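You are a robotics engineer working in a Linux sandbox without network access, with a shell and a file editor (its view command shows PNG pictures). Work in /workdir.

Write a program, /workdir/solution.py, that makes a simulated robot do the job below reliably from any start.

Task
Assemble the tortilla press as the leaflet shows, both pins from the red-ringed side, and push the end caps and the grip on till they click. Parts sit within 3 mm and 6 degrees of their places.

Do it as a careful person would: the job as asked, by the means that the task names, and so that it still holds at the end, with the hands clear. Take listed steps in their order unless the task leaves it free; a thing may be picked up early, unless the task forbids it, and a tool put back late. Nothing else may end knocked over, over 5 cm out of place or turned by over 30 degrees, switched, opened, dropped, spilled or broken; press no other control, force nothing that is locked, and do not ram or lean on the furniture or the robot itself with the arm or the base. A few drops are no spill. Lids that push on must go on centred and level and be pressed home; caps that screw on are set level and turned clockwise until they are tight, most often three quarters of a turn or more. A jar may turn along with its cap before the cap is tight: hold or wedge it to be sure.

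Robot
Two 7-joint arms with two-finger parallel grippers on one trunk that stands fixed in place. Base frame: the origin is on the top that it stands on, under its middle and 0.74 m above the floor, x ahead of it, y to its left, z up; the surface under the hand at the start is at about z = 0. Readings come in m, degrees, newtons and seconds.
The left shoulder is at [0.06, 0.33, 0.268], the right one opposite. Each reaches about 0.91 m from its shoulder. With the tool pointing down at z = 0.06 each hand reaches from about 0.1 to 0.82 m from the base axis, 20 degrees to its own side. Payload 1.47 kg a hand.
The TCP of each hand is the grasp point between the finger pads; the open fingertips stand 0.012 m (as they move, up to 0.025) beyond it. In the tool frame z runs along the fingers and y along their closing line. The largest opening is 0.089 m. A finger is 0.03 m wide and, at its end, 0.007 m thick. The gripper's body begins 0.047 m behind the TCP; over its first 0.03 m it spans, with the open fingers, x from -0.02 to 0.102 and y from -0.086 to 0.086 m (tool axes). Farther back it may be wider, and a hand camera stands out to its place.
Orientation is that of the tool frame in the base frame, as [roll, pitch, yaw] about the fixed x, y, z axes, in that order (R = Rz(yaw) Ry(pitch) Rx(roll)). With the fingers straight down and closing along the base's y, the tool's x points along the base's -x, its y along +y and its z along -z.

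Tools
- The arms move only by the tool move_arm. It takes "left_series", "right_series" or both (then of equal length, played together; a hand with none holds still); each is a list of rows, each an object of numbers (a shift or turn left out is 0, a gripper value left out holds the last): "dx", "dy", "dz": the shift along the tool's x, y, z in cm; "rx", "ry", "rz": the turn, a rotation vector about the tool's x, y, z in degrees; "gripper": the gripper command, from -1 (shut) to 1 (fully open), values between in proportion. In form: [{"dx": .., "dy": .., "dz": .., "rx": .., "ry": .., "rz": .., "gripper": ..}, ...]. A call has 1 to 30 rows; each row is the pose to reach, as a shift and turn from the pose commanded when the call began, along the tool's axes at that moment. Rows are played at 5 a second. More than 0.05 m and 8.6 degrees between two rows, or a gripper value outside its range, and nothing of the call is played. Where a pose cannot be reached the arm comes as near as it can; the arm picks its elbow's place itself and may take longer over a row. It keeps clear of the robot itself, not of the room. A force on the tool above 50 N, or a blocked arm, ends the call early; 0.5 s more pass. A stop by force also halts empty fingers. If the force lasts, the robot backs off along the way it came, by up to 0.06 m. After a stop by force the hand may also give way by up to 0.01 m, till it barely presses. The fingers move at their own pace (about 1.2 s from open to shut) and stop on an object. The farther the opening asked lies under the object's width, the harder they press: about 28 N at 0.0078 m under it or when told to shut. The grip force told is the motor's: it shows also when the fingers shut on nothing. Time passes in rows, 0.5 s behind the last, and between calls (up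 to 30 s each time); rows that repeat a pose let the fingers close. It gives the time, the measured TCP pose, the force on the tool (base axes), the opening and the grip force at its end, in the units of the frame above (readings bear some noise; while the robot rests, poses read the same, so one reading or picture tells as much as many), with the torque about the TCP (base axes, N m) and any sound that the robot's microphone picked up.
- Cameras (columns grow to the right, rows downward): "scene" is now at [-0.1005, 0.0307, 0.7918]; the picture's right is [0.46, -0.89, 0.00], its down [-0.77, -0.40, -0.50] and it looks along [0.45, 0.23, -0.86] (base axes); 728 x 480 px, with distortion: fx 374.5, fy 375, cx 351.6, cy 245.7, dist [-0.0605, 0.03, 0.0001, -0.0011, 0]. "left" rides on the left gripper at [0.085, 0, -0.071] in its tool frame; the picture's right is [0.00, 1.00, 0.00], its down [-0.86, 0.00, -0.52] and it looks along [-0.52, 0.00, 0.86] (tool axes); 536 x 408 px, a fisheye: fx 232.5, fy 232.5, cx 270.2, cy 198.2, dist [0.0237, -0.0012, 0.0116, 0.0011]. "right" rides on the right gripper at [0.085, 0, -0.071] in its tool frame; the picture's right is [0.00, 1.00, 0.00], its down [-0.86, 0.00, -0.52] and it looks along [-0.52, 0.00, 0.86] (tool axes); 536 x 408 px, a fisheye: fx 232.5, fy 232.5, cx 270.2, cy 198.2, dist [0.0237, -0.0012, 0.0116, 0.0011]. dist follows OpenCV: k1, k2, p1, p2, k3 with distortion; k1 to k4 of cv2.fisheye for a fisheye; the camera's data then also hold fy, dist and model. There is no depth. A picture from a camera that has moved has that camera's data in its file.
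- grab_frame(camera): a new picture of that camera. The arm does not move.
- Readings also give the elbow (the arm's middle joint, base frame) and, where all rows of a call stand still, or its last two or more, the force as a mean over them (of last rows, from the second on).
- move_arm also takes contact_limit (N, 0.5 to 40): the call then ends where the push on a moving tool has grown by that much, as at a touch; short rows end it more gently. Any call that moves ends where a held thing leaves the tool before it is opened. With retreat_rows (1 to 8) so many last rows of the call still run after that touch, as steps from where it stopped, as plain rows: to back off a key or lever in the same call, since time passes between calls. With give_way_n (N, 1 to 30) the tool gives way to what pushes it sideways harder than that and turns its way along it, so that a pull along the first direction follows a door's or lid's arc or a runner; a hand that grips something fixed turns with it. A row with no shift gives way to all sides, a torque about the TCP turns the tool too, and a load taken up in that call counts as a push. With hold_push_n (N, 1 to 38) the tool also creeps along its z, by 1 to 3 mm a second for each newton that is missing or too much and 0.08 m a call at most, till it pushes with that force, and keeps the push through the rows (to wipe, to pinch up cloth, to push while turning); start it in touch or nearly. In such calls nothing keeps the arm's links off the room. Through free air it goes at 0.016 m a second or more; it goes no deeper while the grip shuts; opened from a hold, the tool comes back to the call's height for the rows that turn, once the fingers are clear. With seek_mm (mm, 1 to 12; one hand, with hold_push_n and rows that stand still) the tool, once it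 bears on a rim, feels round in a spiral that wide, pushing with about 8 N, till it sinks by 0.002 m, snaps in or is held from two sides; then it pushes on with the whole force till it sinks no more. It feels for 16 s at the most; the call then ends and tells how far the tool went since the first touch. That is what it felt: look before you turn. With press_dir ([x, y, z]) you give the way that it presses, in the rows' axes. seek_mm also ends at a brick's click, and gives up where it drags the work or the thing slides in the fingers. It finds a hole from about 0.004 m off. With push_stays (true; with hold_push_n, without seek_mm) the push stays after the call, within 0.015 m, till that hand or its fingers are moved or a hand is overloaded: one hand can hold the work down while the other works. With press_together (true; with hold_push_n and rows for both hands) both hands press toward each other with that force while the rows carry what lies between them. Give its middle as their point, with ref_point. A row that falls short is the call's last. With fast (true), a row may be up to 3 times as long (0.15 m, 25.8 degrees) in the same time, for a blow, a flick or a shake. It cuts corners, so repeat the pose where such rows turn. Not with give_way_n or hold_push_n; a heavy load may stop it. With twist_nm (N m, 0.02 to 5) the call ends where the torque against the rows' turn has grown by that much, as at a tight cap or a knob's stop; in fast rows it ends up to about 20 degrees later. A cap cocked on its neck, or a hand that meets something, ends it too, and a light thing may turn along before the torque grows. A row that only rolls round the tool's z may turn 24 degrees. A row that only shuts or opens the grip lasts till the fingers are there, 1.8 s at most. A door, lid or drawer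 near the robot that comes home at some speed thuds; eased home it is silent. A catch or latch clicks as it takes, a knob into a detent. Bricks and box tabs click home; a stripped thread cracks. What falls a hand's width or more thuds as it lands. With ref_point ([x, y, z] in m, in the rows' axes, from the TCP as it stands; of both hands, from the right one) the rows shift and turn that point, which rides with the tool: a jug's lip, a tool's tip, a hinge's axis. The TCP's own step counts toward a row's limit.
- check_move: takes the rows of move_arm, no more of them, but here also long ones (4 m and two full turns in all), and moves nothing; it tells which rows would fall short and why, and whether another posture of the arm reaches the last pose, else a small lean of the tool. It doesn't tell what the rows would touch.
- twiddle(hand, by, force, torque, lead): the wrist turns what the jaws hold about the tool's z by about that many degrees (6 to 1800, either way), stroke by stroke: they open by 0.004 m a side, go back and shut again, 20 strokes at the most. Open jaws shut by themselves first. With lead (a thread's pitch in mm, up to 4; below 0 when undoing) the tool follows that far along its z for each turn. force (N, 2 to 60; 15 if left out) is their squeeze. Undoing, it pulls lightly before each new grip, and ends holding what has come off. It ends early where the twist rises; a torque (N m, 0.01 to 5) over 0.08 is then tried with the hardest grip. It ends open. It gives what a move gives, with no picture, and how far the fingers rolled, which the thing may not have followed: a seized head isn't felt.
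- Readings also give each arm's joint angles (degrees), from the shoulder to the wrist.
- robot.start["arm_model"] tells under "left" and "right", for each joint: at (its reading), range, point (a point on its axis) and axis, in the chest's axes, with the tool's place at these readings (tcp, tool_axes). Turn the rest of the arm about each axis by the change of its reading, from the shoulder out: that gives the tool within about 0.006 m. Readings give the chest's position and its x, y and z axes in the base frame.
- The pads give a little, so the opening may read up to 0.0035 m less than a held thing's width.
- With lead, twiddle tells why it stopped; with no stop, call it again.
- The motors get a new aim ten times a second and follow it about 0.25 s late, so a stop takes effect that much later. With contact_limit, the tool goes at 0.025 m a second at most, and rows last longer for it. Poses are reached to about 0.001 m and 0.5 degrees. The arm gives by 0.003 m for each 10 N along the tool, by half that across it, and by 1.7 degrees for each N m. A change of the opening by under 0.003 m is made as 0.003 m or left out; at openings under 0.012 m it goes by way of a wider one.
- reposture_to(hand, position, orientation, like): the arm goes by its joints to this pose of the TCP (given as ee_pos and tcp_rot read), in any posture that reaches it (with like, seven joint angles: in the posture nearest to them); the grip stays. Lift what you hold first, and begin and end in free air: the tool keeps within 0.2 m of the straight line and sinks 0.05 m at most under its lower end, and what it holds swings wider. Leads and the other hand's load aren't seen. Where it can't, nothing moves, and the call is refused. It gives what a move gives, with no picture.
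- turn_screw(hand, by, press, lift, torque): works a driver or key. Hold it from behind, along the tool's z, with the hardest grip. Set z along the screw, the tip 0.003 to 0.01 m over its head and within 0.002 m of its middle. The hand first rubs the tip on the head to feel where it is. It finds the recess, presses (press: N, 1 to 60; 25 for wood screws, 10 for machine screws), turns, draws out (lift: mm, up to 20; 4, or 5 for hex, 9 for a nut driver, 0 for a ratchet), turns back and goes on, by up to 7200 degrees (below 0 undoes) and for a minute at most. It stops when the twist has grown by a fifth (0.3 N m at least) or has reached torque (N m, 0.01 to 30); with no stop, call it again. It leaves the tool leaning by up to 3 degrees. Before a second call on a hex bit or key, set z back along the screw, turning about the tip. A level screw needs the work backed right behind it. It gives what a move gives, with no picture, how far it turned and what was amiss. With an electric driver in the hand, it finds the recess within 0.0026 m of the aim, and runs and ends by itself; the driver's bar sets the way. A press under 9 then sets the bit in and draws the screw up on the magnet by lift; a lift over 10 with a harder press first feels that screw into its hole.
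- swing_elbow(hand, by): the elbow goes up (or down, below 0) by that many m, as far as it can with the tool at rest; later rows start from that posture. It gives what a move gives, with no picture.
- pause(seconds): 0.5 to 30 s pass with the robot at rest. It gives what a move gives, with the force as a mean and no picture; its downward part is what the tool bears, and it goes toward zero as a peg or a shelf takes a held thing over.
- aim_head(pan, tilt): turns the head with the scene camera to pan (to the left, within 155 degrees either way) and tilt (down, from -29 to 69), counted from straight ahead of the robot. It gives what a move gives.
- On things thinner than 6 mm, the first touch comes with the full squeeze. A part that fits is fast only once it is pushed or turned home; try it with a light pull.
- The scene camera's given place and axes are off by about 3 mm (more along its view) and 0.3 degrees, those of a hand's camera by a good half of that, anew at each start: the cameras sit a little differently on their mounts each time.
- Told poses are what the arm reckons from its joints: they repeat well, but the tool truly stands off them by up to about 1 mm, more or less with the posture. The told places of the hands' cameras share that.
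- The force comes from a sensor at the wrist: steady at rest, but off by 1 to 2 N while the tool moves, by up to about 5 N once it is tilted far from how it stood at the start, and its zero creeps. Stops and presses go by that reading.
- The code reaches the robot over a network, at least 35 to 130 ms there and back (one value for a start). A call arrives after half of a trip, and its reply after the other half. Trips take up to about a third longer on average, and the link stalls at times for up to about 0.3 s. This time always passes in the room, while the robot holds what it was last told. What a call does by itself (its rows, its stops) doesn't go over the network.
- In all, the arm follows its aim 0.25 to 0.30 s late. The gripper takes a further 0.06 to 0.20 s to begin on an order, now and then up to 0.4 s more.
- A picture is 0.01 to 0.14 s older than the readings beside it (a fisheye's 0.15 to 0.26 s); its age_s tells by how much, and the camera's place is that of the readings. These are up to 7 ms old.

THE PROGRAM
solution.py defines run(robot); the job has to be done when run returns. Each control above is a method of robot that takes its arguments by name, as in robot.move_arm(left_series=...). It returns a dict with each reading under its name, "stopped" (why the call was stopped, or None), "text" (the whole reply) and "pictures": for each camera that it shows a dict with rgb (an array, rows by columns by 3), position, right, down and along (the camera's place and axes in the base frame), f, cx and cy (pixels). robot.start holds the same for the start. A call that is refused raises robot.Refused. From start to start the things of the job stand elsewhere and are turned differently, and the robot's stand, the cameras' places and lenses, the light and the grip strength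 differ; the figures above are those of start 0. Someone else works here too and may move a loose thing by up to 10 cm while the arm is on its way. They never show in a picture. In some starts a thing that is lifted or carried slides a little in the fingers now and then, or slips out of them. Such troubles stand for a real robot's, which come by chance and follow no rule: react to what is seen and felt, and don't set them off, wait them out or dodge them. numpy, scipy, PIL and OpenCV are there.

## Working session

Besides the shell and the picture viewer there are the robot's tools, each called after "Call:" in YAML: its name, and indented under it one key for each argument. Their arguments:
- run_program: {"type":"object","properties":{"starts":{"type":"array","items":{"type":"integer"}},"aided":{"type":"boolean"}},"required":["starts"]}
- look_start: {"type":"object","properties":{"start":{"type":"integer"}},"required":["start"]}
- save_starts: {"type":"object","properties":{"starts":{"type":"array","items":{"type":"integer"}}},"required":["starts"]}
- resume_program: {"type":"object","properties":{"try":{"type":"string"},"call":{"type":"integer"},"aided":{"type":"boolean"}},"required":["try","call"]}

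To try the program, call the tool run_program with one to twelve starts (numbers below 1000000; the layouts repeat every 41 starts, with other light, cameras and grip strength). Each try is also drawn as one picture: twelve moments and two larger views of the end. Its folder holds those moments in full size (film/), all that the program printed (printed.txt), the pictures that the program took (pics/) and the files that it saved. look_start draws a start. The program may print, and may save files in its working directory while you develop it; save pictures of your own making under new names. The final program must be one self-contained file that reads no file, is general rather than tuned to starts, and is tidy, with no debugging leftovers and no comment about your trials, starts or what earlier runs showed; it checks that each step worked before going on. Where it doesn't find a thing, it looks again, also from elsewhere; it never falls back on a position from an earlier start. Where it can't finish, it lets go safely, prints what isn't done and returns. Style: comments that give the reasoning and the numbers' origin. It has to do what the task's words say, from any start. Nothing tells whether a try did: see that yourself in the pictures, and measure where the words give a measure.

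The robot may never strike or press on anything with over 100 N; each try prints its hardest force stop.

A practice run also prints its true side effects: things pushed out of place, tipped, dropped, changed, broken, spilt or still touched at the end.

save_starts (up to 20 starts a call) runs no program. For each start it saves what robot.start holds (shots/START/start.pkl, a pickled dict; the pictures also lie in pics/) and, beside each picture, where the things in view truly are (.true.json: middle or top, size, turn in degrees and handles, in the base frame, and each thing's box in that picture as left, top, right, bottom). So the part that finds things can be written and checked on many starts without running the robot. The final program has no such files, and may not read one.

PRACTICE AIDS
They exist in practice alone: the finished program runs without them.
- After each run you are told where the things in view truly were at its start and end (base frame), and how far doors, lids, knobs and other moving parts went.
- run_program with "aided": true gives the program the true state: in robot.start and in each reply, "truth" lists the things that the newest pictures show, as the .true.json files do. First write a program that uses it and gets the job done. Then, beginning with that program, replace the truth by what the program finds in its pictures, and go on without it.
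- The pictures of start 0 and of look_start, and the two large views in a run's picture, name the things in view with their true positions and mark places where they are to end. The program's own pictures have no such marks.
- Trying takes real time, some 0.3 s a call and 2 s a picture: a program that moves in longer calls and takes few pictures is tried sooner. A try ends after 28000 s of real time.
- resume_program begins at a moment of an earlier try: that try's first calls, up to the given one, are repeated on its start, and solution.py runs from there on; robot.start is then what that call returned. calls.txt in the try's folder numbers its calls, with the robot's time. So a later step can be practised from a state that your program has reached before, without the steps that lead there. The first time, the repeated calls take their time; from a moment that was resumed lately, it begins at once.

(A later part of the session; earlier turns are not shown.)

View /tmp/l0.png

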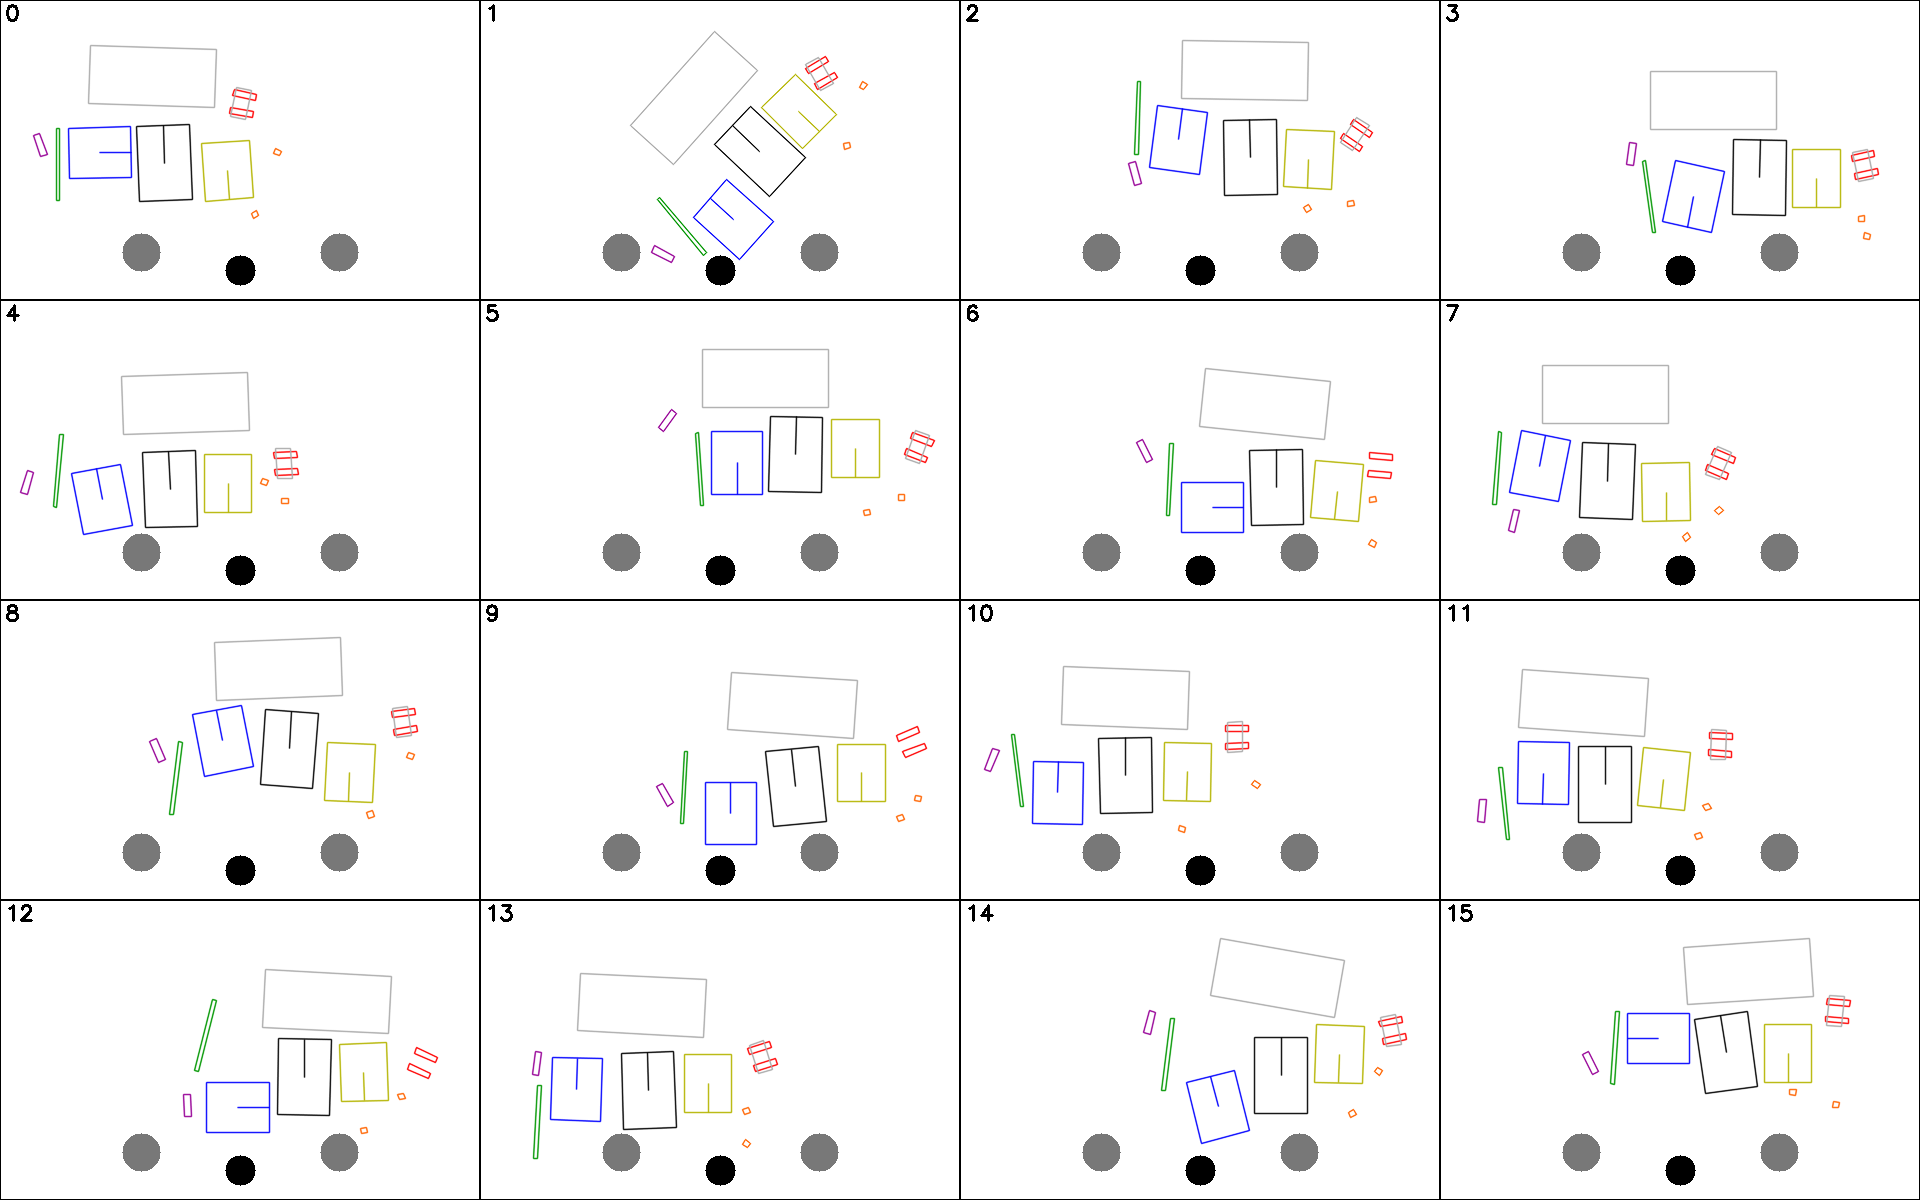

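View /tmp/l1.png

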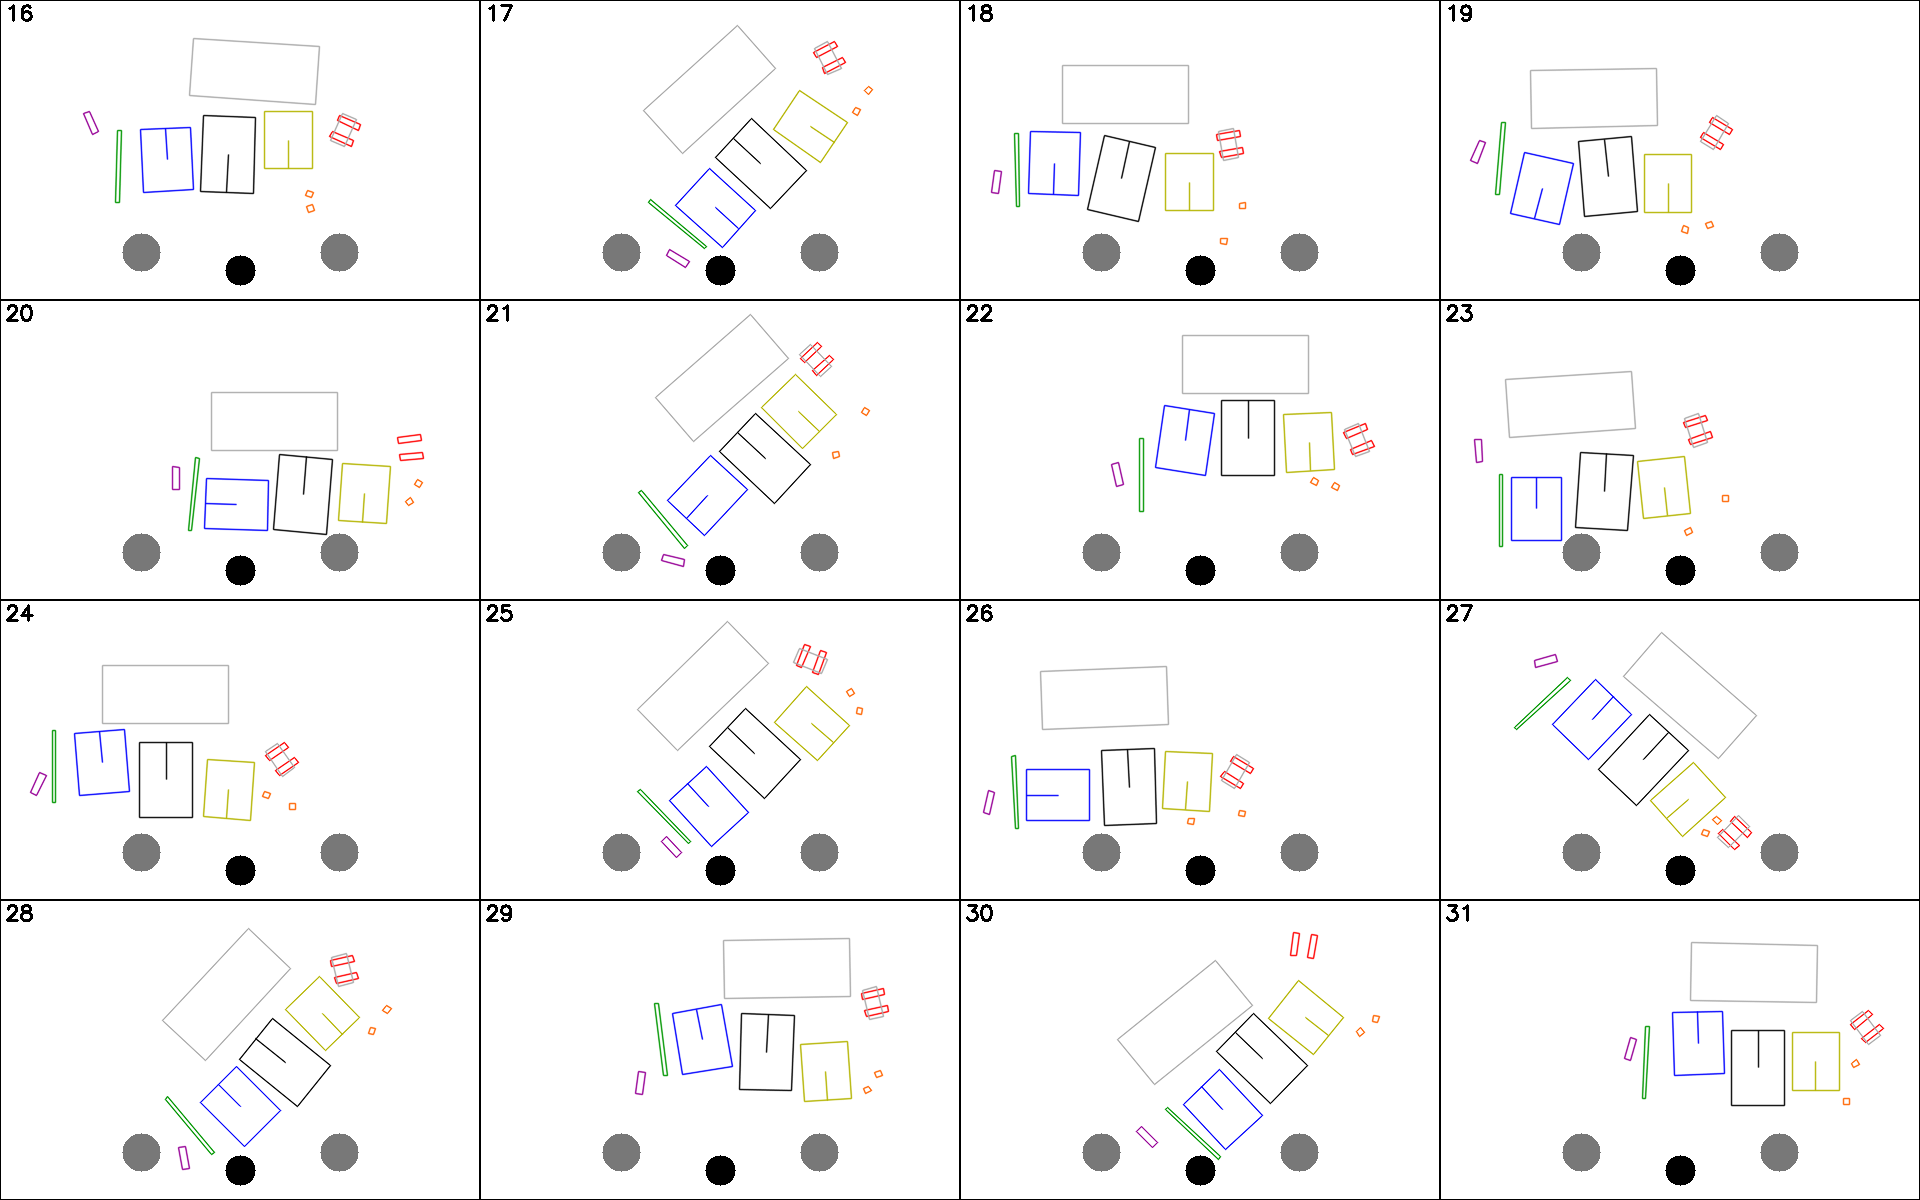

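View /tmp/l2.png

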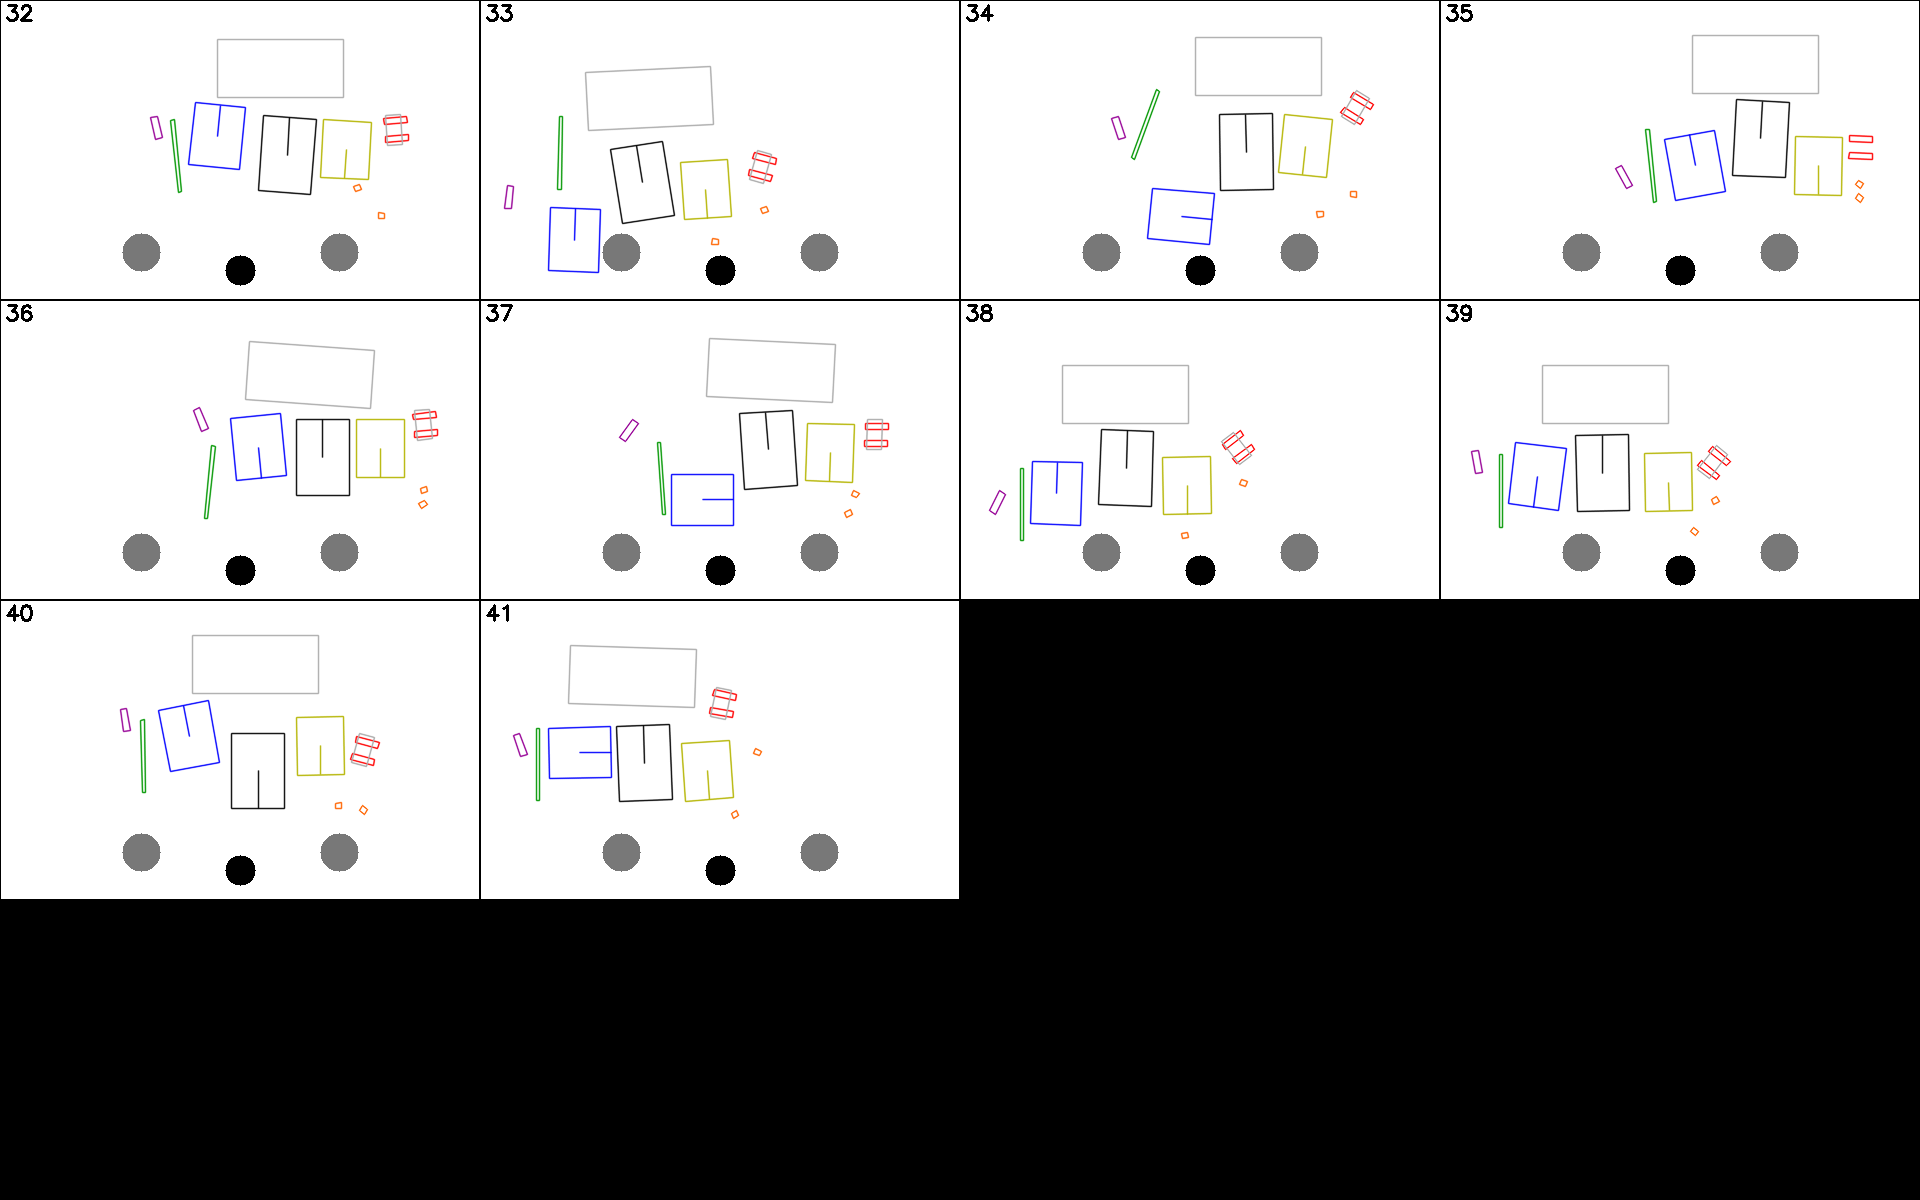

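```bash
cd /workdir; mkdir -p exp; cat > exp/lib0.py <<'E'
import numpy as np, json, time
from scipy.spatial.transform import Rotation as Rot
np.set_printoptions(precision=4, suppress=True, linewidth=200)
def unit(v):
    v=np.asarray(v,float); return v/np.linalg.norm(v)
def Rz(d): return Rot.from_euler('z',d,degrees=True).as_matrix()
def Ry(d): return Rot.from_euler('y',d,degrees=True).as_matrix()
def Rx(d): return Rot.from_euler('x',d,degrees=True).as_matrix()
DOWN=np.diag([-1.,1,-1])
CAMP=np.array([0.085,0,-0.071])
CAMR=np.array([[0,1,0],[-0.8557,0,-0.5175],[-0.5175,0,0.8557]]).T  # columns right, down, along in tool
class Arms:
    def __init__(s,robot):
        s.r=robot; s.last=robot.start; s.cmd={}
        for h in('left','right'): s.cmd[h]=s.meas(h)
    def meas(s,h):
        return np.array(s.last[h+'_ee_pos'],float),Rot.from_euler('xyz',s.last[h+'_tcp_rot'],degrees=True).as_matrix()
    def go(s,h,p,R,grip=None,step=0.04,astep=8,hold=1,show=False,**kw):
        p=np.asarray(p,float)
        p0,R0=s.cmd[h]
        rv=Rot.from_matrix(R0.T@R).as_rotvec()
        n=int(max(1,np.ceil(np.linalg.norm(p-p0)/step),np.ceil(np.degrees(np.linalg.norm(rv))/astep)))
        P=[(p0+(p-p0)*i/n,R0@Rot.from_rotvec(rv*i/n).as_matrix()) for i in range(1,n+1)]
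        P+= [P[-1]]*hold
        while P:
            ch,P=P[:30],P[30:]
            p0,R0=s.cmd[h]; rows=[]
            for q,Q in ch:
                d=R0.T@(q-p0)*100; r=Rot.from_matrix(R0.T@Q).as_rotvec(degrees=True)
                row=dict(dx=d[0],dy=d[1],dz=d[2],rx=r[0],ry=r[1],rz=r[2])
                row={k:float(v) for k,v in row.items()}
                if grip is not None: row['gripper']=float(grip)
                rows.append(row)
            s.last=s.r.move_arm(**{h+'_series':rows},**kw)
            s.cmd[h]=ch[-1]
            if show: print(s.last['text'], list(s.last.keys()))
            if s.last['stopped']:
                print('STOP',s.last['stopped']); s.cmd[h]=s.meas(h); return s.last
        pm,Rm=s.meas(h)
        e=np.linalg.norm(pm-p)
        if e>0.003: print('off',h,pm-p, s.last['text'][:300]); s.cmd[h]=(pm,Rm)
        return s.last
    def look(s,h,target,along,dist,right=None):
        along=unit(along)
        right=np.array([0,1.,0]) if right is None else np.asarray(right,float)
        right=unit(right-along*(right@along)); C=np.array([right,np.cross(along,right),along]).T
        R=C@CAMR.T
        R=Rot.from_matrix(R).as_matrix()
        p=np.asarray(target)-along*dist-R@CAMP
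        return p,R
E
cat > exp/e1.py <<'E'
def run(robot):
    A=Arms(robot)
    T={t['name']:t for t in robot.start['truth']} if isinstance(robot.start['truth'],list) else robot.start['truth']
    print(robot.start['truth'])
    print([m for m in dir(robot) if not m.startswith('_')])
    c=np.array([0.672,-0.048,0.133])
    L=[t for t in robot.start['truth'] if t['name']=='leaflet'][0]
    c=np.array(L['centre']); Y=Rz(L['yaw']+90)
    up=Y@np.array([np.sin(np.radians(28)),0,np.cos(np.radians(28))]); n=Y@np.array([np.cos(np.radians(28)),0,-np.sin(np.radians(28))]); side=Y[:,1]
    A.go('right',[0.25,-0.45,0.3],DOWN,show=True)
    h='left'
    p,R=A.look(h,c,n+np.array([0,0,-0.35]),0.3,side)
    print(p,R)
    A.go(h,[0.35,0.05,0.33],DOWN)
    A.go(h,p,R)
    r=robot.grab_frame(camera=h); print(r['text'], r.keys())
    for v in (0.07,-0.01,-0.09):
        for u in (0.15,0.05,-0.05,-0.15)[::(1 if v!=-0.01 else -1)]:
            p,R=A.look(h,c+up*v+side*u-Y[:,0]*0.025,n+np.array([0,0,-0.35]),0.16,side)
            A.go(h,p,R)
            robot.grab_frame(camera=h)
E
cat exp/lib0.py exp/e1.py > solution.py; grep -A12 '== 16' layouts.txt
```

```text
== 16 [0.3497, 0.1765, 0.3481] [0.4455, -0.1249, 0.2727] [2.3, 60.1] [-0.0002, 0.0001, 0.268] [-0.0936  0.0027  0.7914] [0.06, 0.33, 0.0]
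    end cap [0.205, -0.235, 0.01] [0.021, 0.021, 0.018] -71.0 87
    end cap [0.254, -0.232, 0.01] [0.021, 0.021, 0.018] -105.0 87
    leaflet [0.662, -0.048, 0.133] [0.42, 0.193, 0.265] -94.0 0
    lever grip [0.491, 0.496, 0.011] [0.023, 0.023, 0.075] -66.0 89
    pin rest [0.467, -0.345, 0.011] [0.05, 0.1, 0.022] -114.0 0
    press lever [0.345, 0.405, 0.008] [0.012, 0.016, 0.242] -92.0 90
    press liner [0.433, -0.161, 0.011] [0.192, 0.159, 0.022] -180.0 0
    press pin [0.437, -0.339, 0.02] [0.02, 0.02, 0.077] -24.0 90
    press pin [0.491, -0.363, 0.02] [0.02, 0.02, 0.077] 156.0 90
    pressing plate [0.368, 0.243, 0.013] [0.168, 0.208, 0.026] -87.0 0
    tortilla press base [0.385, 0.039, 0.036] [0.176, 0.251, 0.072] 88.0 0
== 17 [0.5403, 0.0301, 0.2766] [0.4301, -0.4745, 0.2705] [-16.4, 63.4] [0.0002, -0.0001, 0.2679] [-0.0999 -0.0176  0.7877] [0.06, 0.33, 0.0]
```

Call:
run_program:
  starts: [16]
  aided: true

```text
start 16: the program ran to its end; ended at 27 s after 28 calls; force stops 0; side effects: none; picture: runs/005_start16/film.png
truly, at the start (base frame, m): tortilla press base middle [0.385, 0.039, 0.036], turned 88.0 degrees; press liner middle [0.433, -0.161, 0.011], turned -180.0 degrees; pressing plate middle [0.368, 0.243, 0.013], turned -87.0 degrees; press lever middle [0.345, 0.405, 0.008], turned -92.0 degrees; press pin middle [0.437, -0.339, 0.02], turned -24.0 degrees; press pin middle [0.491, -0.363, 0.02], turned 156.0 degrees; lever grip middle [0.491, 0.496, 0.011], turned -66.0 degrees; end cap middle [0.205, -0.235, 0.01], turned -71.0 degrees; end cap middle [0.254, -0.232, 0.01], turned -105.0 degrees; leaflet middle [0.662, -0.048, 0.133], turned -94.0 degrees; pin rest middle [0.467, -0.345, 0.011], turned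 -114.0 degrees
truly, at the end (base frame, m): tortilla press base middle [0.385, 0.039, 0.036], turned 88.0 degrees; press liner middle [0.433, -0.161, 0.011], turned -180.0 degrees; pressing plate middle [0.368, 0.243, 0.013], turned -87.0 degrees; press lever middle [0.345, 0.405, 0.008], turned -92.0 degrees; press pin middle [0.437, -0.339, 0.02], turned -24.0 degrees; press pin middle [0.491, -0.363, 0.02], turned 156.0 degrees; lever grip middle [0.491, 0.496, 0.011], turned -66.0 degrees; end cap middle [0.205, -0.235, 0.01], turned -71.0 degrees; end cap middle [0.254, -0.232, 0.01], turned -105.0 degrees; leaflet middle [0.662, -0.048, 0.133], turned -94.0 degrees; pin rest middle [0.467, -0.345, 0.011], turned -114.0 degrees; stove front left knob middle [0.186, -0.685, 0.117], turned to 180.0 degrees (shut 180.0, open 0.0)
truly, parts that move: stove front left knob turns from 180 (shut) to 0 (open) degrees: 180 at the start, 180 to 180 on the way, 180 at the end
 [0.008, 0.032]}, {'name': 'lever grip', 'centre': [0.491, 0.496, 0.011], 'size': [0.023, 0.023, 0.075], 'yaw': -66.0, 'tilt': 89, 'foot_top_z': [-0.001, 0.023]}, {'name': 'end cap', 'centre': [0.205, -0.235, 0.01], 'size': [0.021, 0.021, 0.018], 'yaw': -71.0, 'tilt': 87, 'foot_top_z': [-0.001, 0.021]}, {'name': 'end cap', 'centre': [0.254, -0.232, 0.01], 'size': [0.021, 0.021, 0.018], 'yaw': -105.0, 'tilt': 87, 'foot_top_z': [-0.001, 0.021]}, {'name': 'leaflet', 'centre': [0.662, -0.048, 0.133], 'size': [0.42, 0.193, 0.265], 'yaw': -94.0, 'tilt': 0, 'foot_top_z': [0.0, 0.265]}, {'name': 'pin rest', 'centre': [0.467, -0.345, 0.011], 'size': [0.05, 0.1, 0.022], 'yaw': -114.0, 'tilt': 0, 'foot_top_z': [0.0, 0.022]}]
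['Refused', 'start']
time_s: 2.8
left_ee_pos: [0.3497, 0.1764, 0.348]
left_tcp_rot: [180.0, 0.1, -179.9]
left_wrist_force: [-0.1, -0.1, 0.1]
left_ft_torque: [0.01, -0.01, 0.0]
left_opening: 0.0888
left_grasp_force: 0.1
left_joint angles: [51.0, -30.8, -16.9, 124.3, -8.6, 85.4, -142.8]
left_elbow: [0.0041, 0.423, 0.545]
right_ee_pos: [0.2498, -0.4503, 0.2997]
right_tcp_rot: [179.9, 0.0, 180.0]
right_wrist_force: [-0.1, 0.0, -0.1]
right_ft_torque: [0.0, -0.02, 0.0]
right_opening: 0.0888
right_grasp_force: 0.0
right_joint angles: [40.2, -75.3, -34.8, 141.4, -35.2, 107.3, -161.7]
right_elbow: [-0.129, -0.529, 0.3839]
right joints allow a turn about the tool's z of: [360.0, -70.0]
chest position: [-0.0002, 0.0001, 0.268]
chest axes: [[1.0, -0.0001, 0.0], [0.0001, 1.0, 0.0], [0.0, 0.0, 1.0]]
head pan, tilt: [2.3, 60.1] ['stopped', 'text', 'time_s', 'left_ee_pos', 'left_tcp_rot', 'left_wrist_force', 'left_ft_torque', 'left_opening', 'left_grasp_force', 'left_joint angles', 'left_elbow', 'right_ee_pos', 'right_tcp_rot', 'right_wrist_force', 'right_ft_torque', 'right_opening', 'right_grasp_force', 'right_joint angles', 'right_elbow', "right joints allow a turn about the tool's z of", 'chest position', 'chest axes', 'head pan, tilt', 'truth', 'pictures']
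[ 0.5437 -0.0397  0.2922] [[-0.9591  0.0698  0.2745]
 [ 0.0671  0.9976 -0.0192]
 [-0.2752  0.     -0.9614]]
taken dict_keys(['stopped', 'text', 'taken', 'truth', 'pictures'])
off left [ 0.0039  0.0719 -0.0006] time_s: 13.4
left_ee_pos: [0.6473, -0.1252, 0.2582]
left_tcp_rot: [-180.0, 15.9, 176.1]
left_wrist_force: [0.1, -0.3, 0.2]
left_ft_torque: [0.05, 0.02, 0.02]
left_opening: 0.0888
left_grasp_force: 0.1
left_joint angles: [43.5, 61.5, -13.3, 22.2, 2.8, 83.6, -145.5]
left_elbow: [0.273, 0.145, 0.3628]
```

```bash
cd /workdir; ls runs/005_start16 runs/005_start16/pics; cat runs/005_start16/calls.txt | cut -c1-200 | head; python3 -c "
from PIL import Image
import glob
f=sorted(glob.glob('runs/005_start16/pics/*left.png'))
print(f)
Image.open(f[1]).rotate(180).resize((1608,1224),Image.LANCZOS).save('/tmp/a.png')
"
```

```text
runs/005_start16:
calls.txt
film
film.png
pics
printed.txt
solution.py

runs/005_start16/pics:
000_left.json
000_left.png
000_right.json
000_right.png
000_scene.json
000_scene.png
005_left.json
005_left.png
007_left.json
007_left.png
009_left.json
009_left.png
012_left.json
012_left.png
014_left.json
014_left.png
016_left.json
016_left.png
019_left.json
019_left.png
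021_left.json
021_left.png
023_left.json
023_left.png
025_left.json
025_left.png
028_left.json
028_left.png
030_left.json
030_left.png
032_left.json
032_left.png
1 2.8 s move_arm
2 4.4 s move_arm
3 6.4 s move_arm
4 6.5 s grab_frame
5 8.4 s move_arm
6 8.5 s grab_frame
7 10.1 s move_arm
8 10.2 s grab_frame
9 11.6 s move_arm
10 11.7 s grab_frame
['runs/005_start16/pics/000_left.png', 'runs/005_start16/pics/005_left.png', 'runs/005_start16/pics/007_left.png', 'runs/005_start16/pics/009_left.png', 'runs/005_start16/pics/012_left.png', 'runs/005_start16/pics/014_left.png', 'runs/005_start16/pics/016_left.png', 'runs/005_start16/pics/019_left.png', 'runs/005_start16/pics/021_left.png', 'runs/005_start16/pics/023_left.png', 'runs/005_start16/pics/025_left.png', 'runs/005_start16/pics/028_left.png', 'runs/005_start16/pics/030_left.png', 'runs/005_start16/pics/032_left.png']
```

View /tmp/a.png

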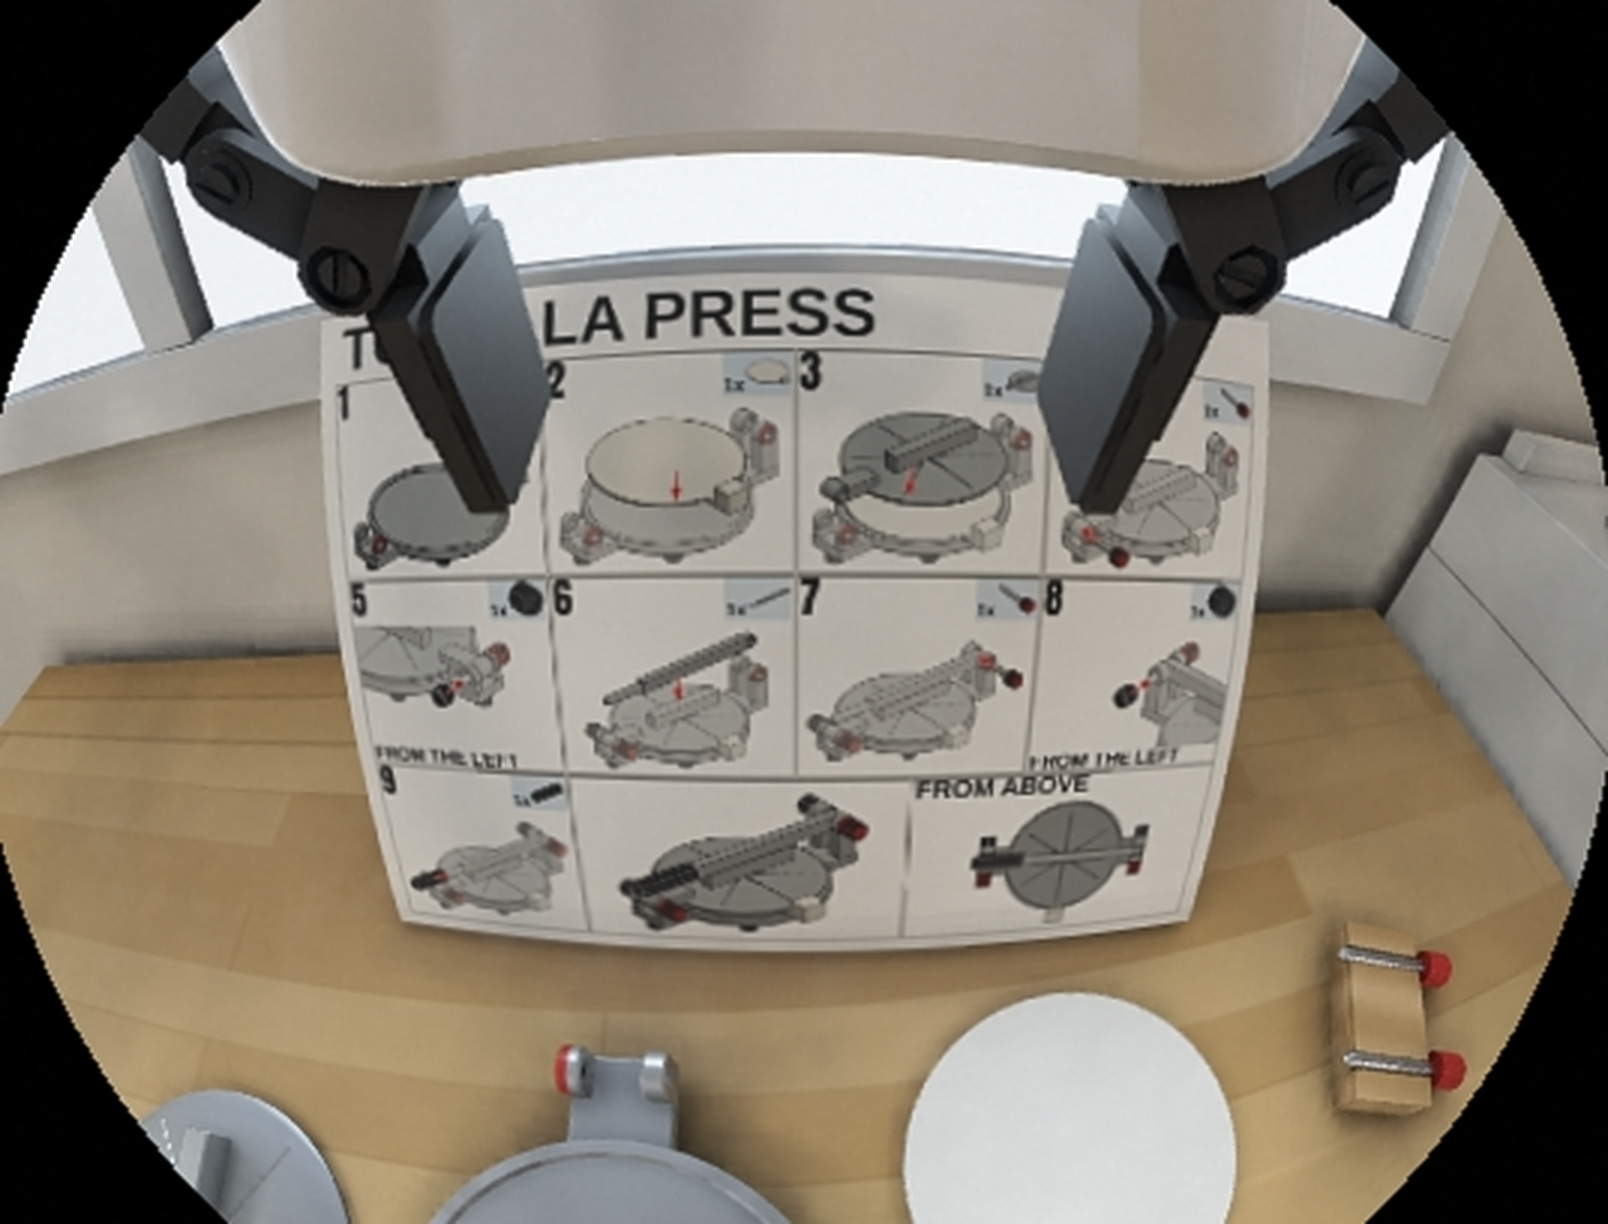

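```bash
cd /workdir; cat > tools/cam.py <<'E'
import json,numpy as np,cv2
def load(png):
    c=json.load(open(png[:-4]+'.json')); c['rgb']=cv2.imread(png)[:,:,::-1].copy()
    for k in('position','right','down','along'): c[k]=np.array(c[k],float)
    return c
def project(c,P):
    P=np.asarray(P,float); d=P-c['position']
    x,y,z=d@c['right'],d@c['down'],d@c['along']; k=c['dist']
    if c['model']=='fisheye':
        r=np.hypot(x,y); t=np.arctan2(r,z); t2=t*t
        s=t*(1+t2*(k[0]+t2*(k[1]+t2*(k[2]+t2*k[3]))))/np.maximum(r,1e-12)
        return np.stack([c['cx']+c['f']*x*s,c['cy']+c['fy']*y*s],-1)
    x=x/z;y=y/z;r2=x*x+y*y;s=1+r2*(k[0]+r2*(k[1]+r2*k[4]))
    return np.stack([c['cx']+c['f']*(x*s+2*k[2]*x*y+k[3]*(r2+2*x*x)),c['cy']+c['fy']*(y*s+k[2]*(r2+2*y*y)+2*k[3]*x*y)],-1)
def rectify(c,origin,u,v,w,h,res):
    U,V=np.meshgrid((np.arange(w)-w/2)*res,(np.arange(h)-h/2)*res)
    P=np.asarray(origin)+U[...,None]*np.asarray(u)+V[...,None]*np.asarray(v)
    m=project(c,P).astype(np.float32)
    return cv2.remap(c['rgb'],m[...,0],m[...,1],cv2.INTER_CUBIC)
E
python3 -c "
from PIL import Image
import glob
f=sorted(glob.glob('runs/005_start16/pics/*left.png'))[2:]
for k in range(3):
  W=Image.new('RGB',(1920,1500))
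  for i in range(4):
    W.paste(Image.open(f[k*4+i]).rotate(180).crop((108,90,428,340)).resize((960,750),Image.LANCZOS),((i%2)*960,(i//2)*750))
  W.save(f'/tmp/a{k}.png')
"
```

```text
(no output)
```

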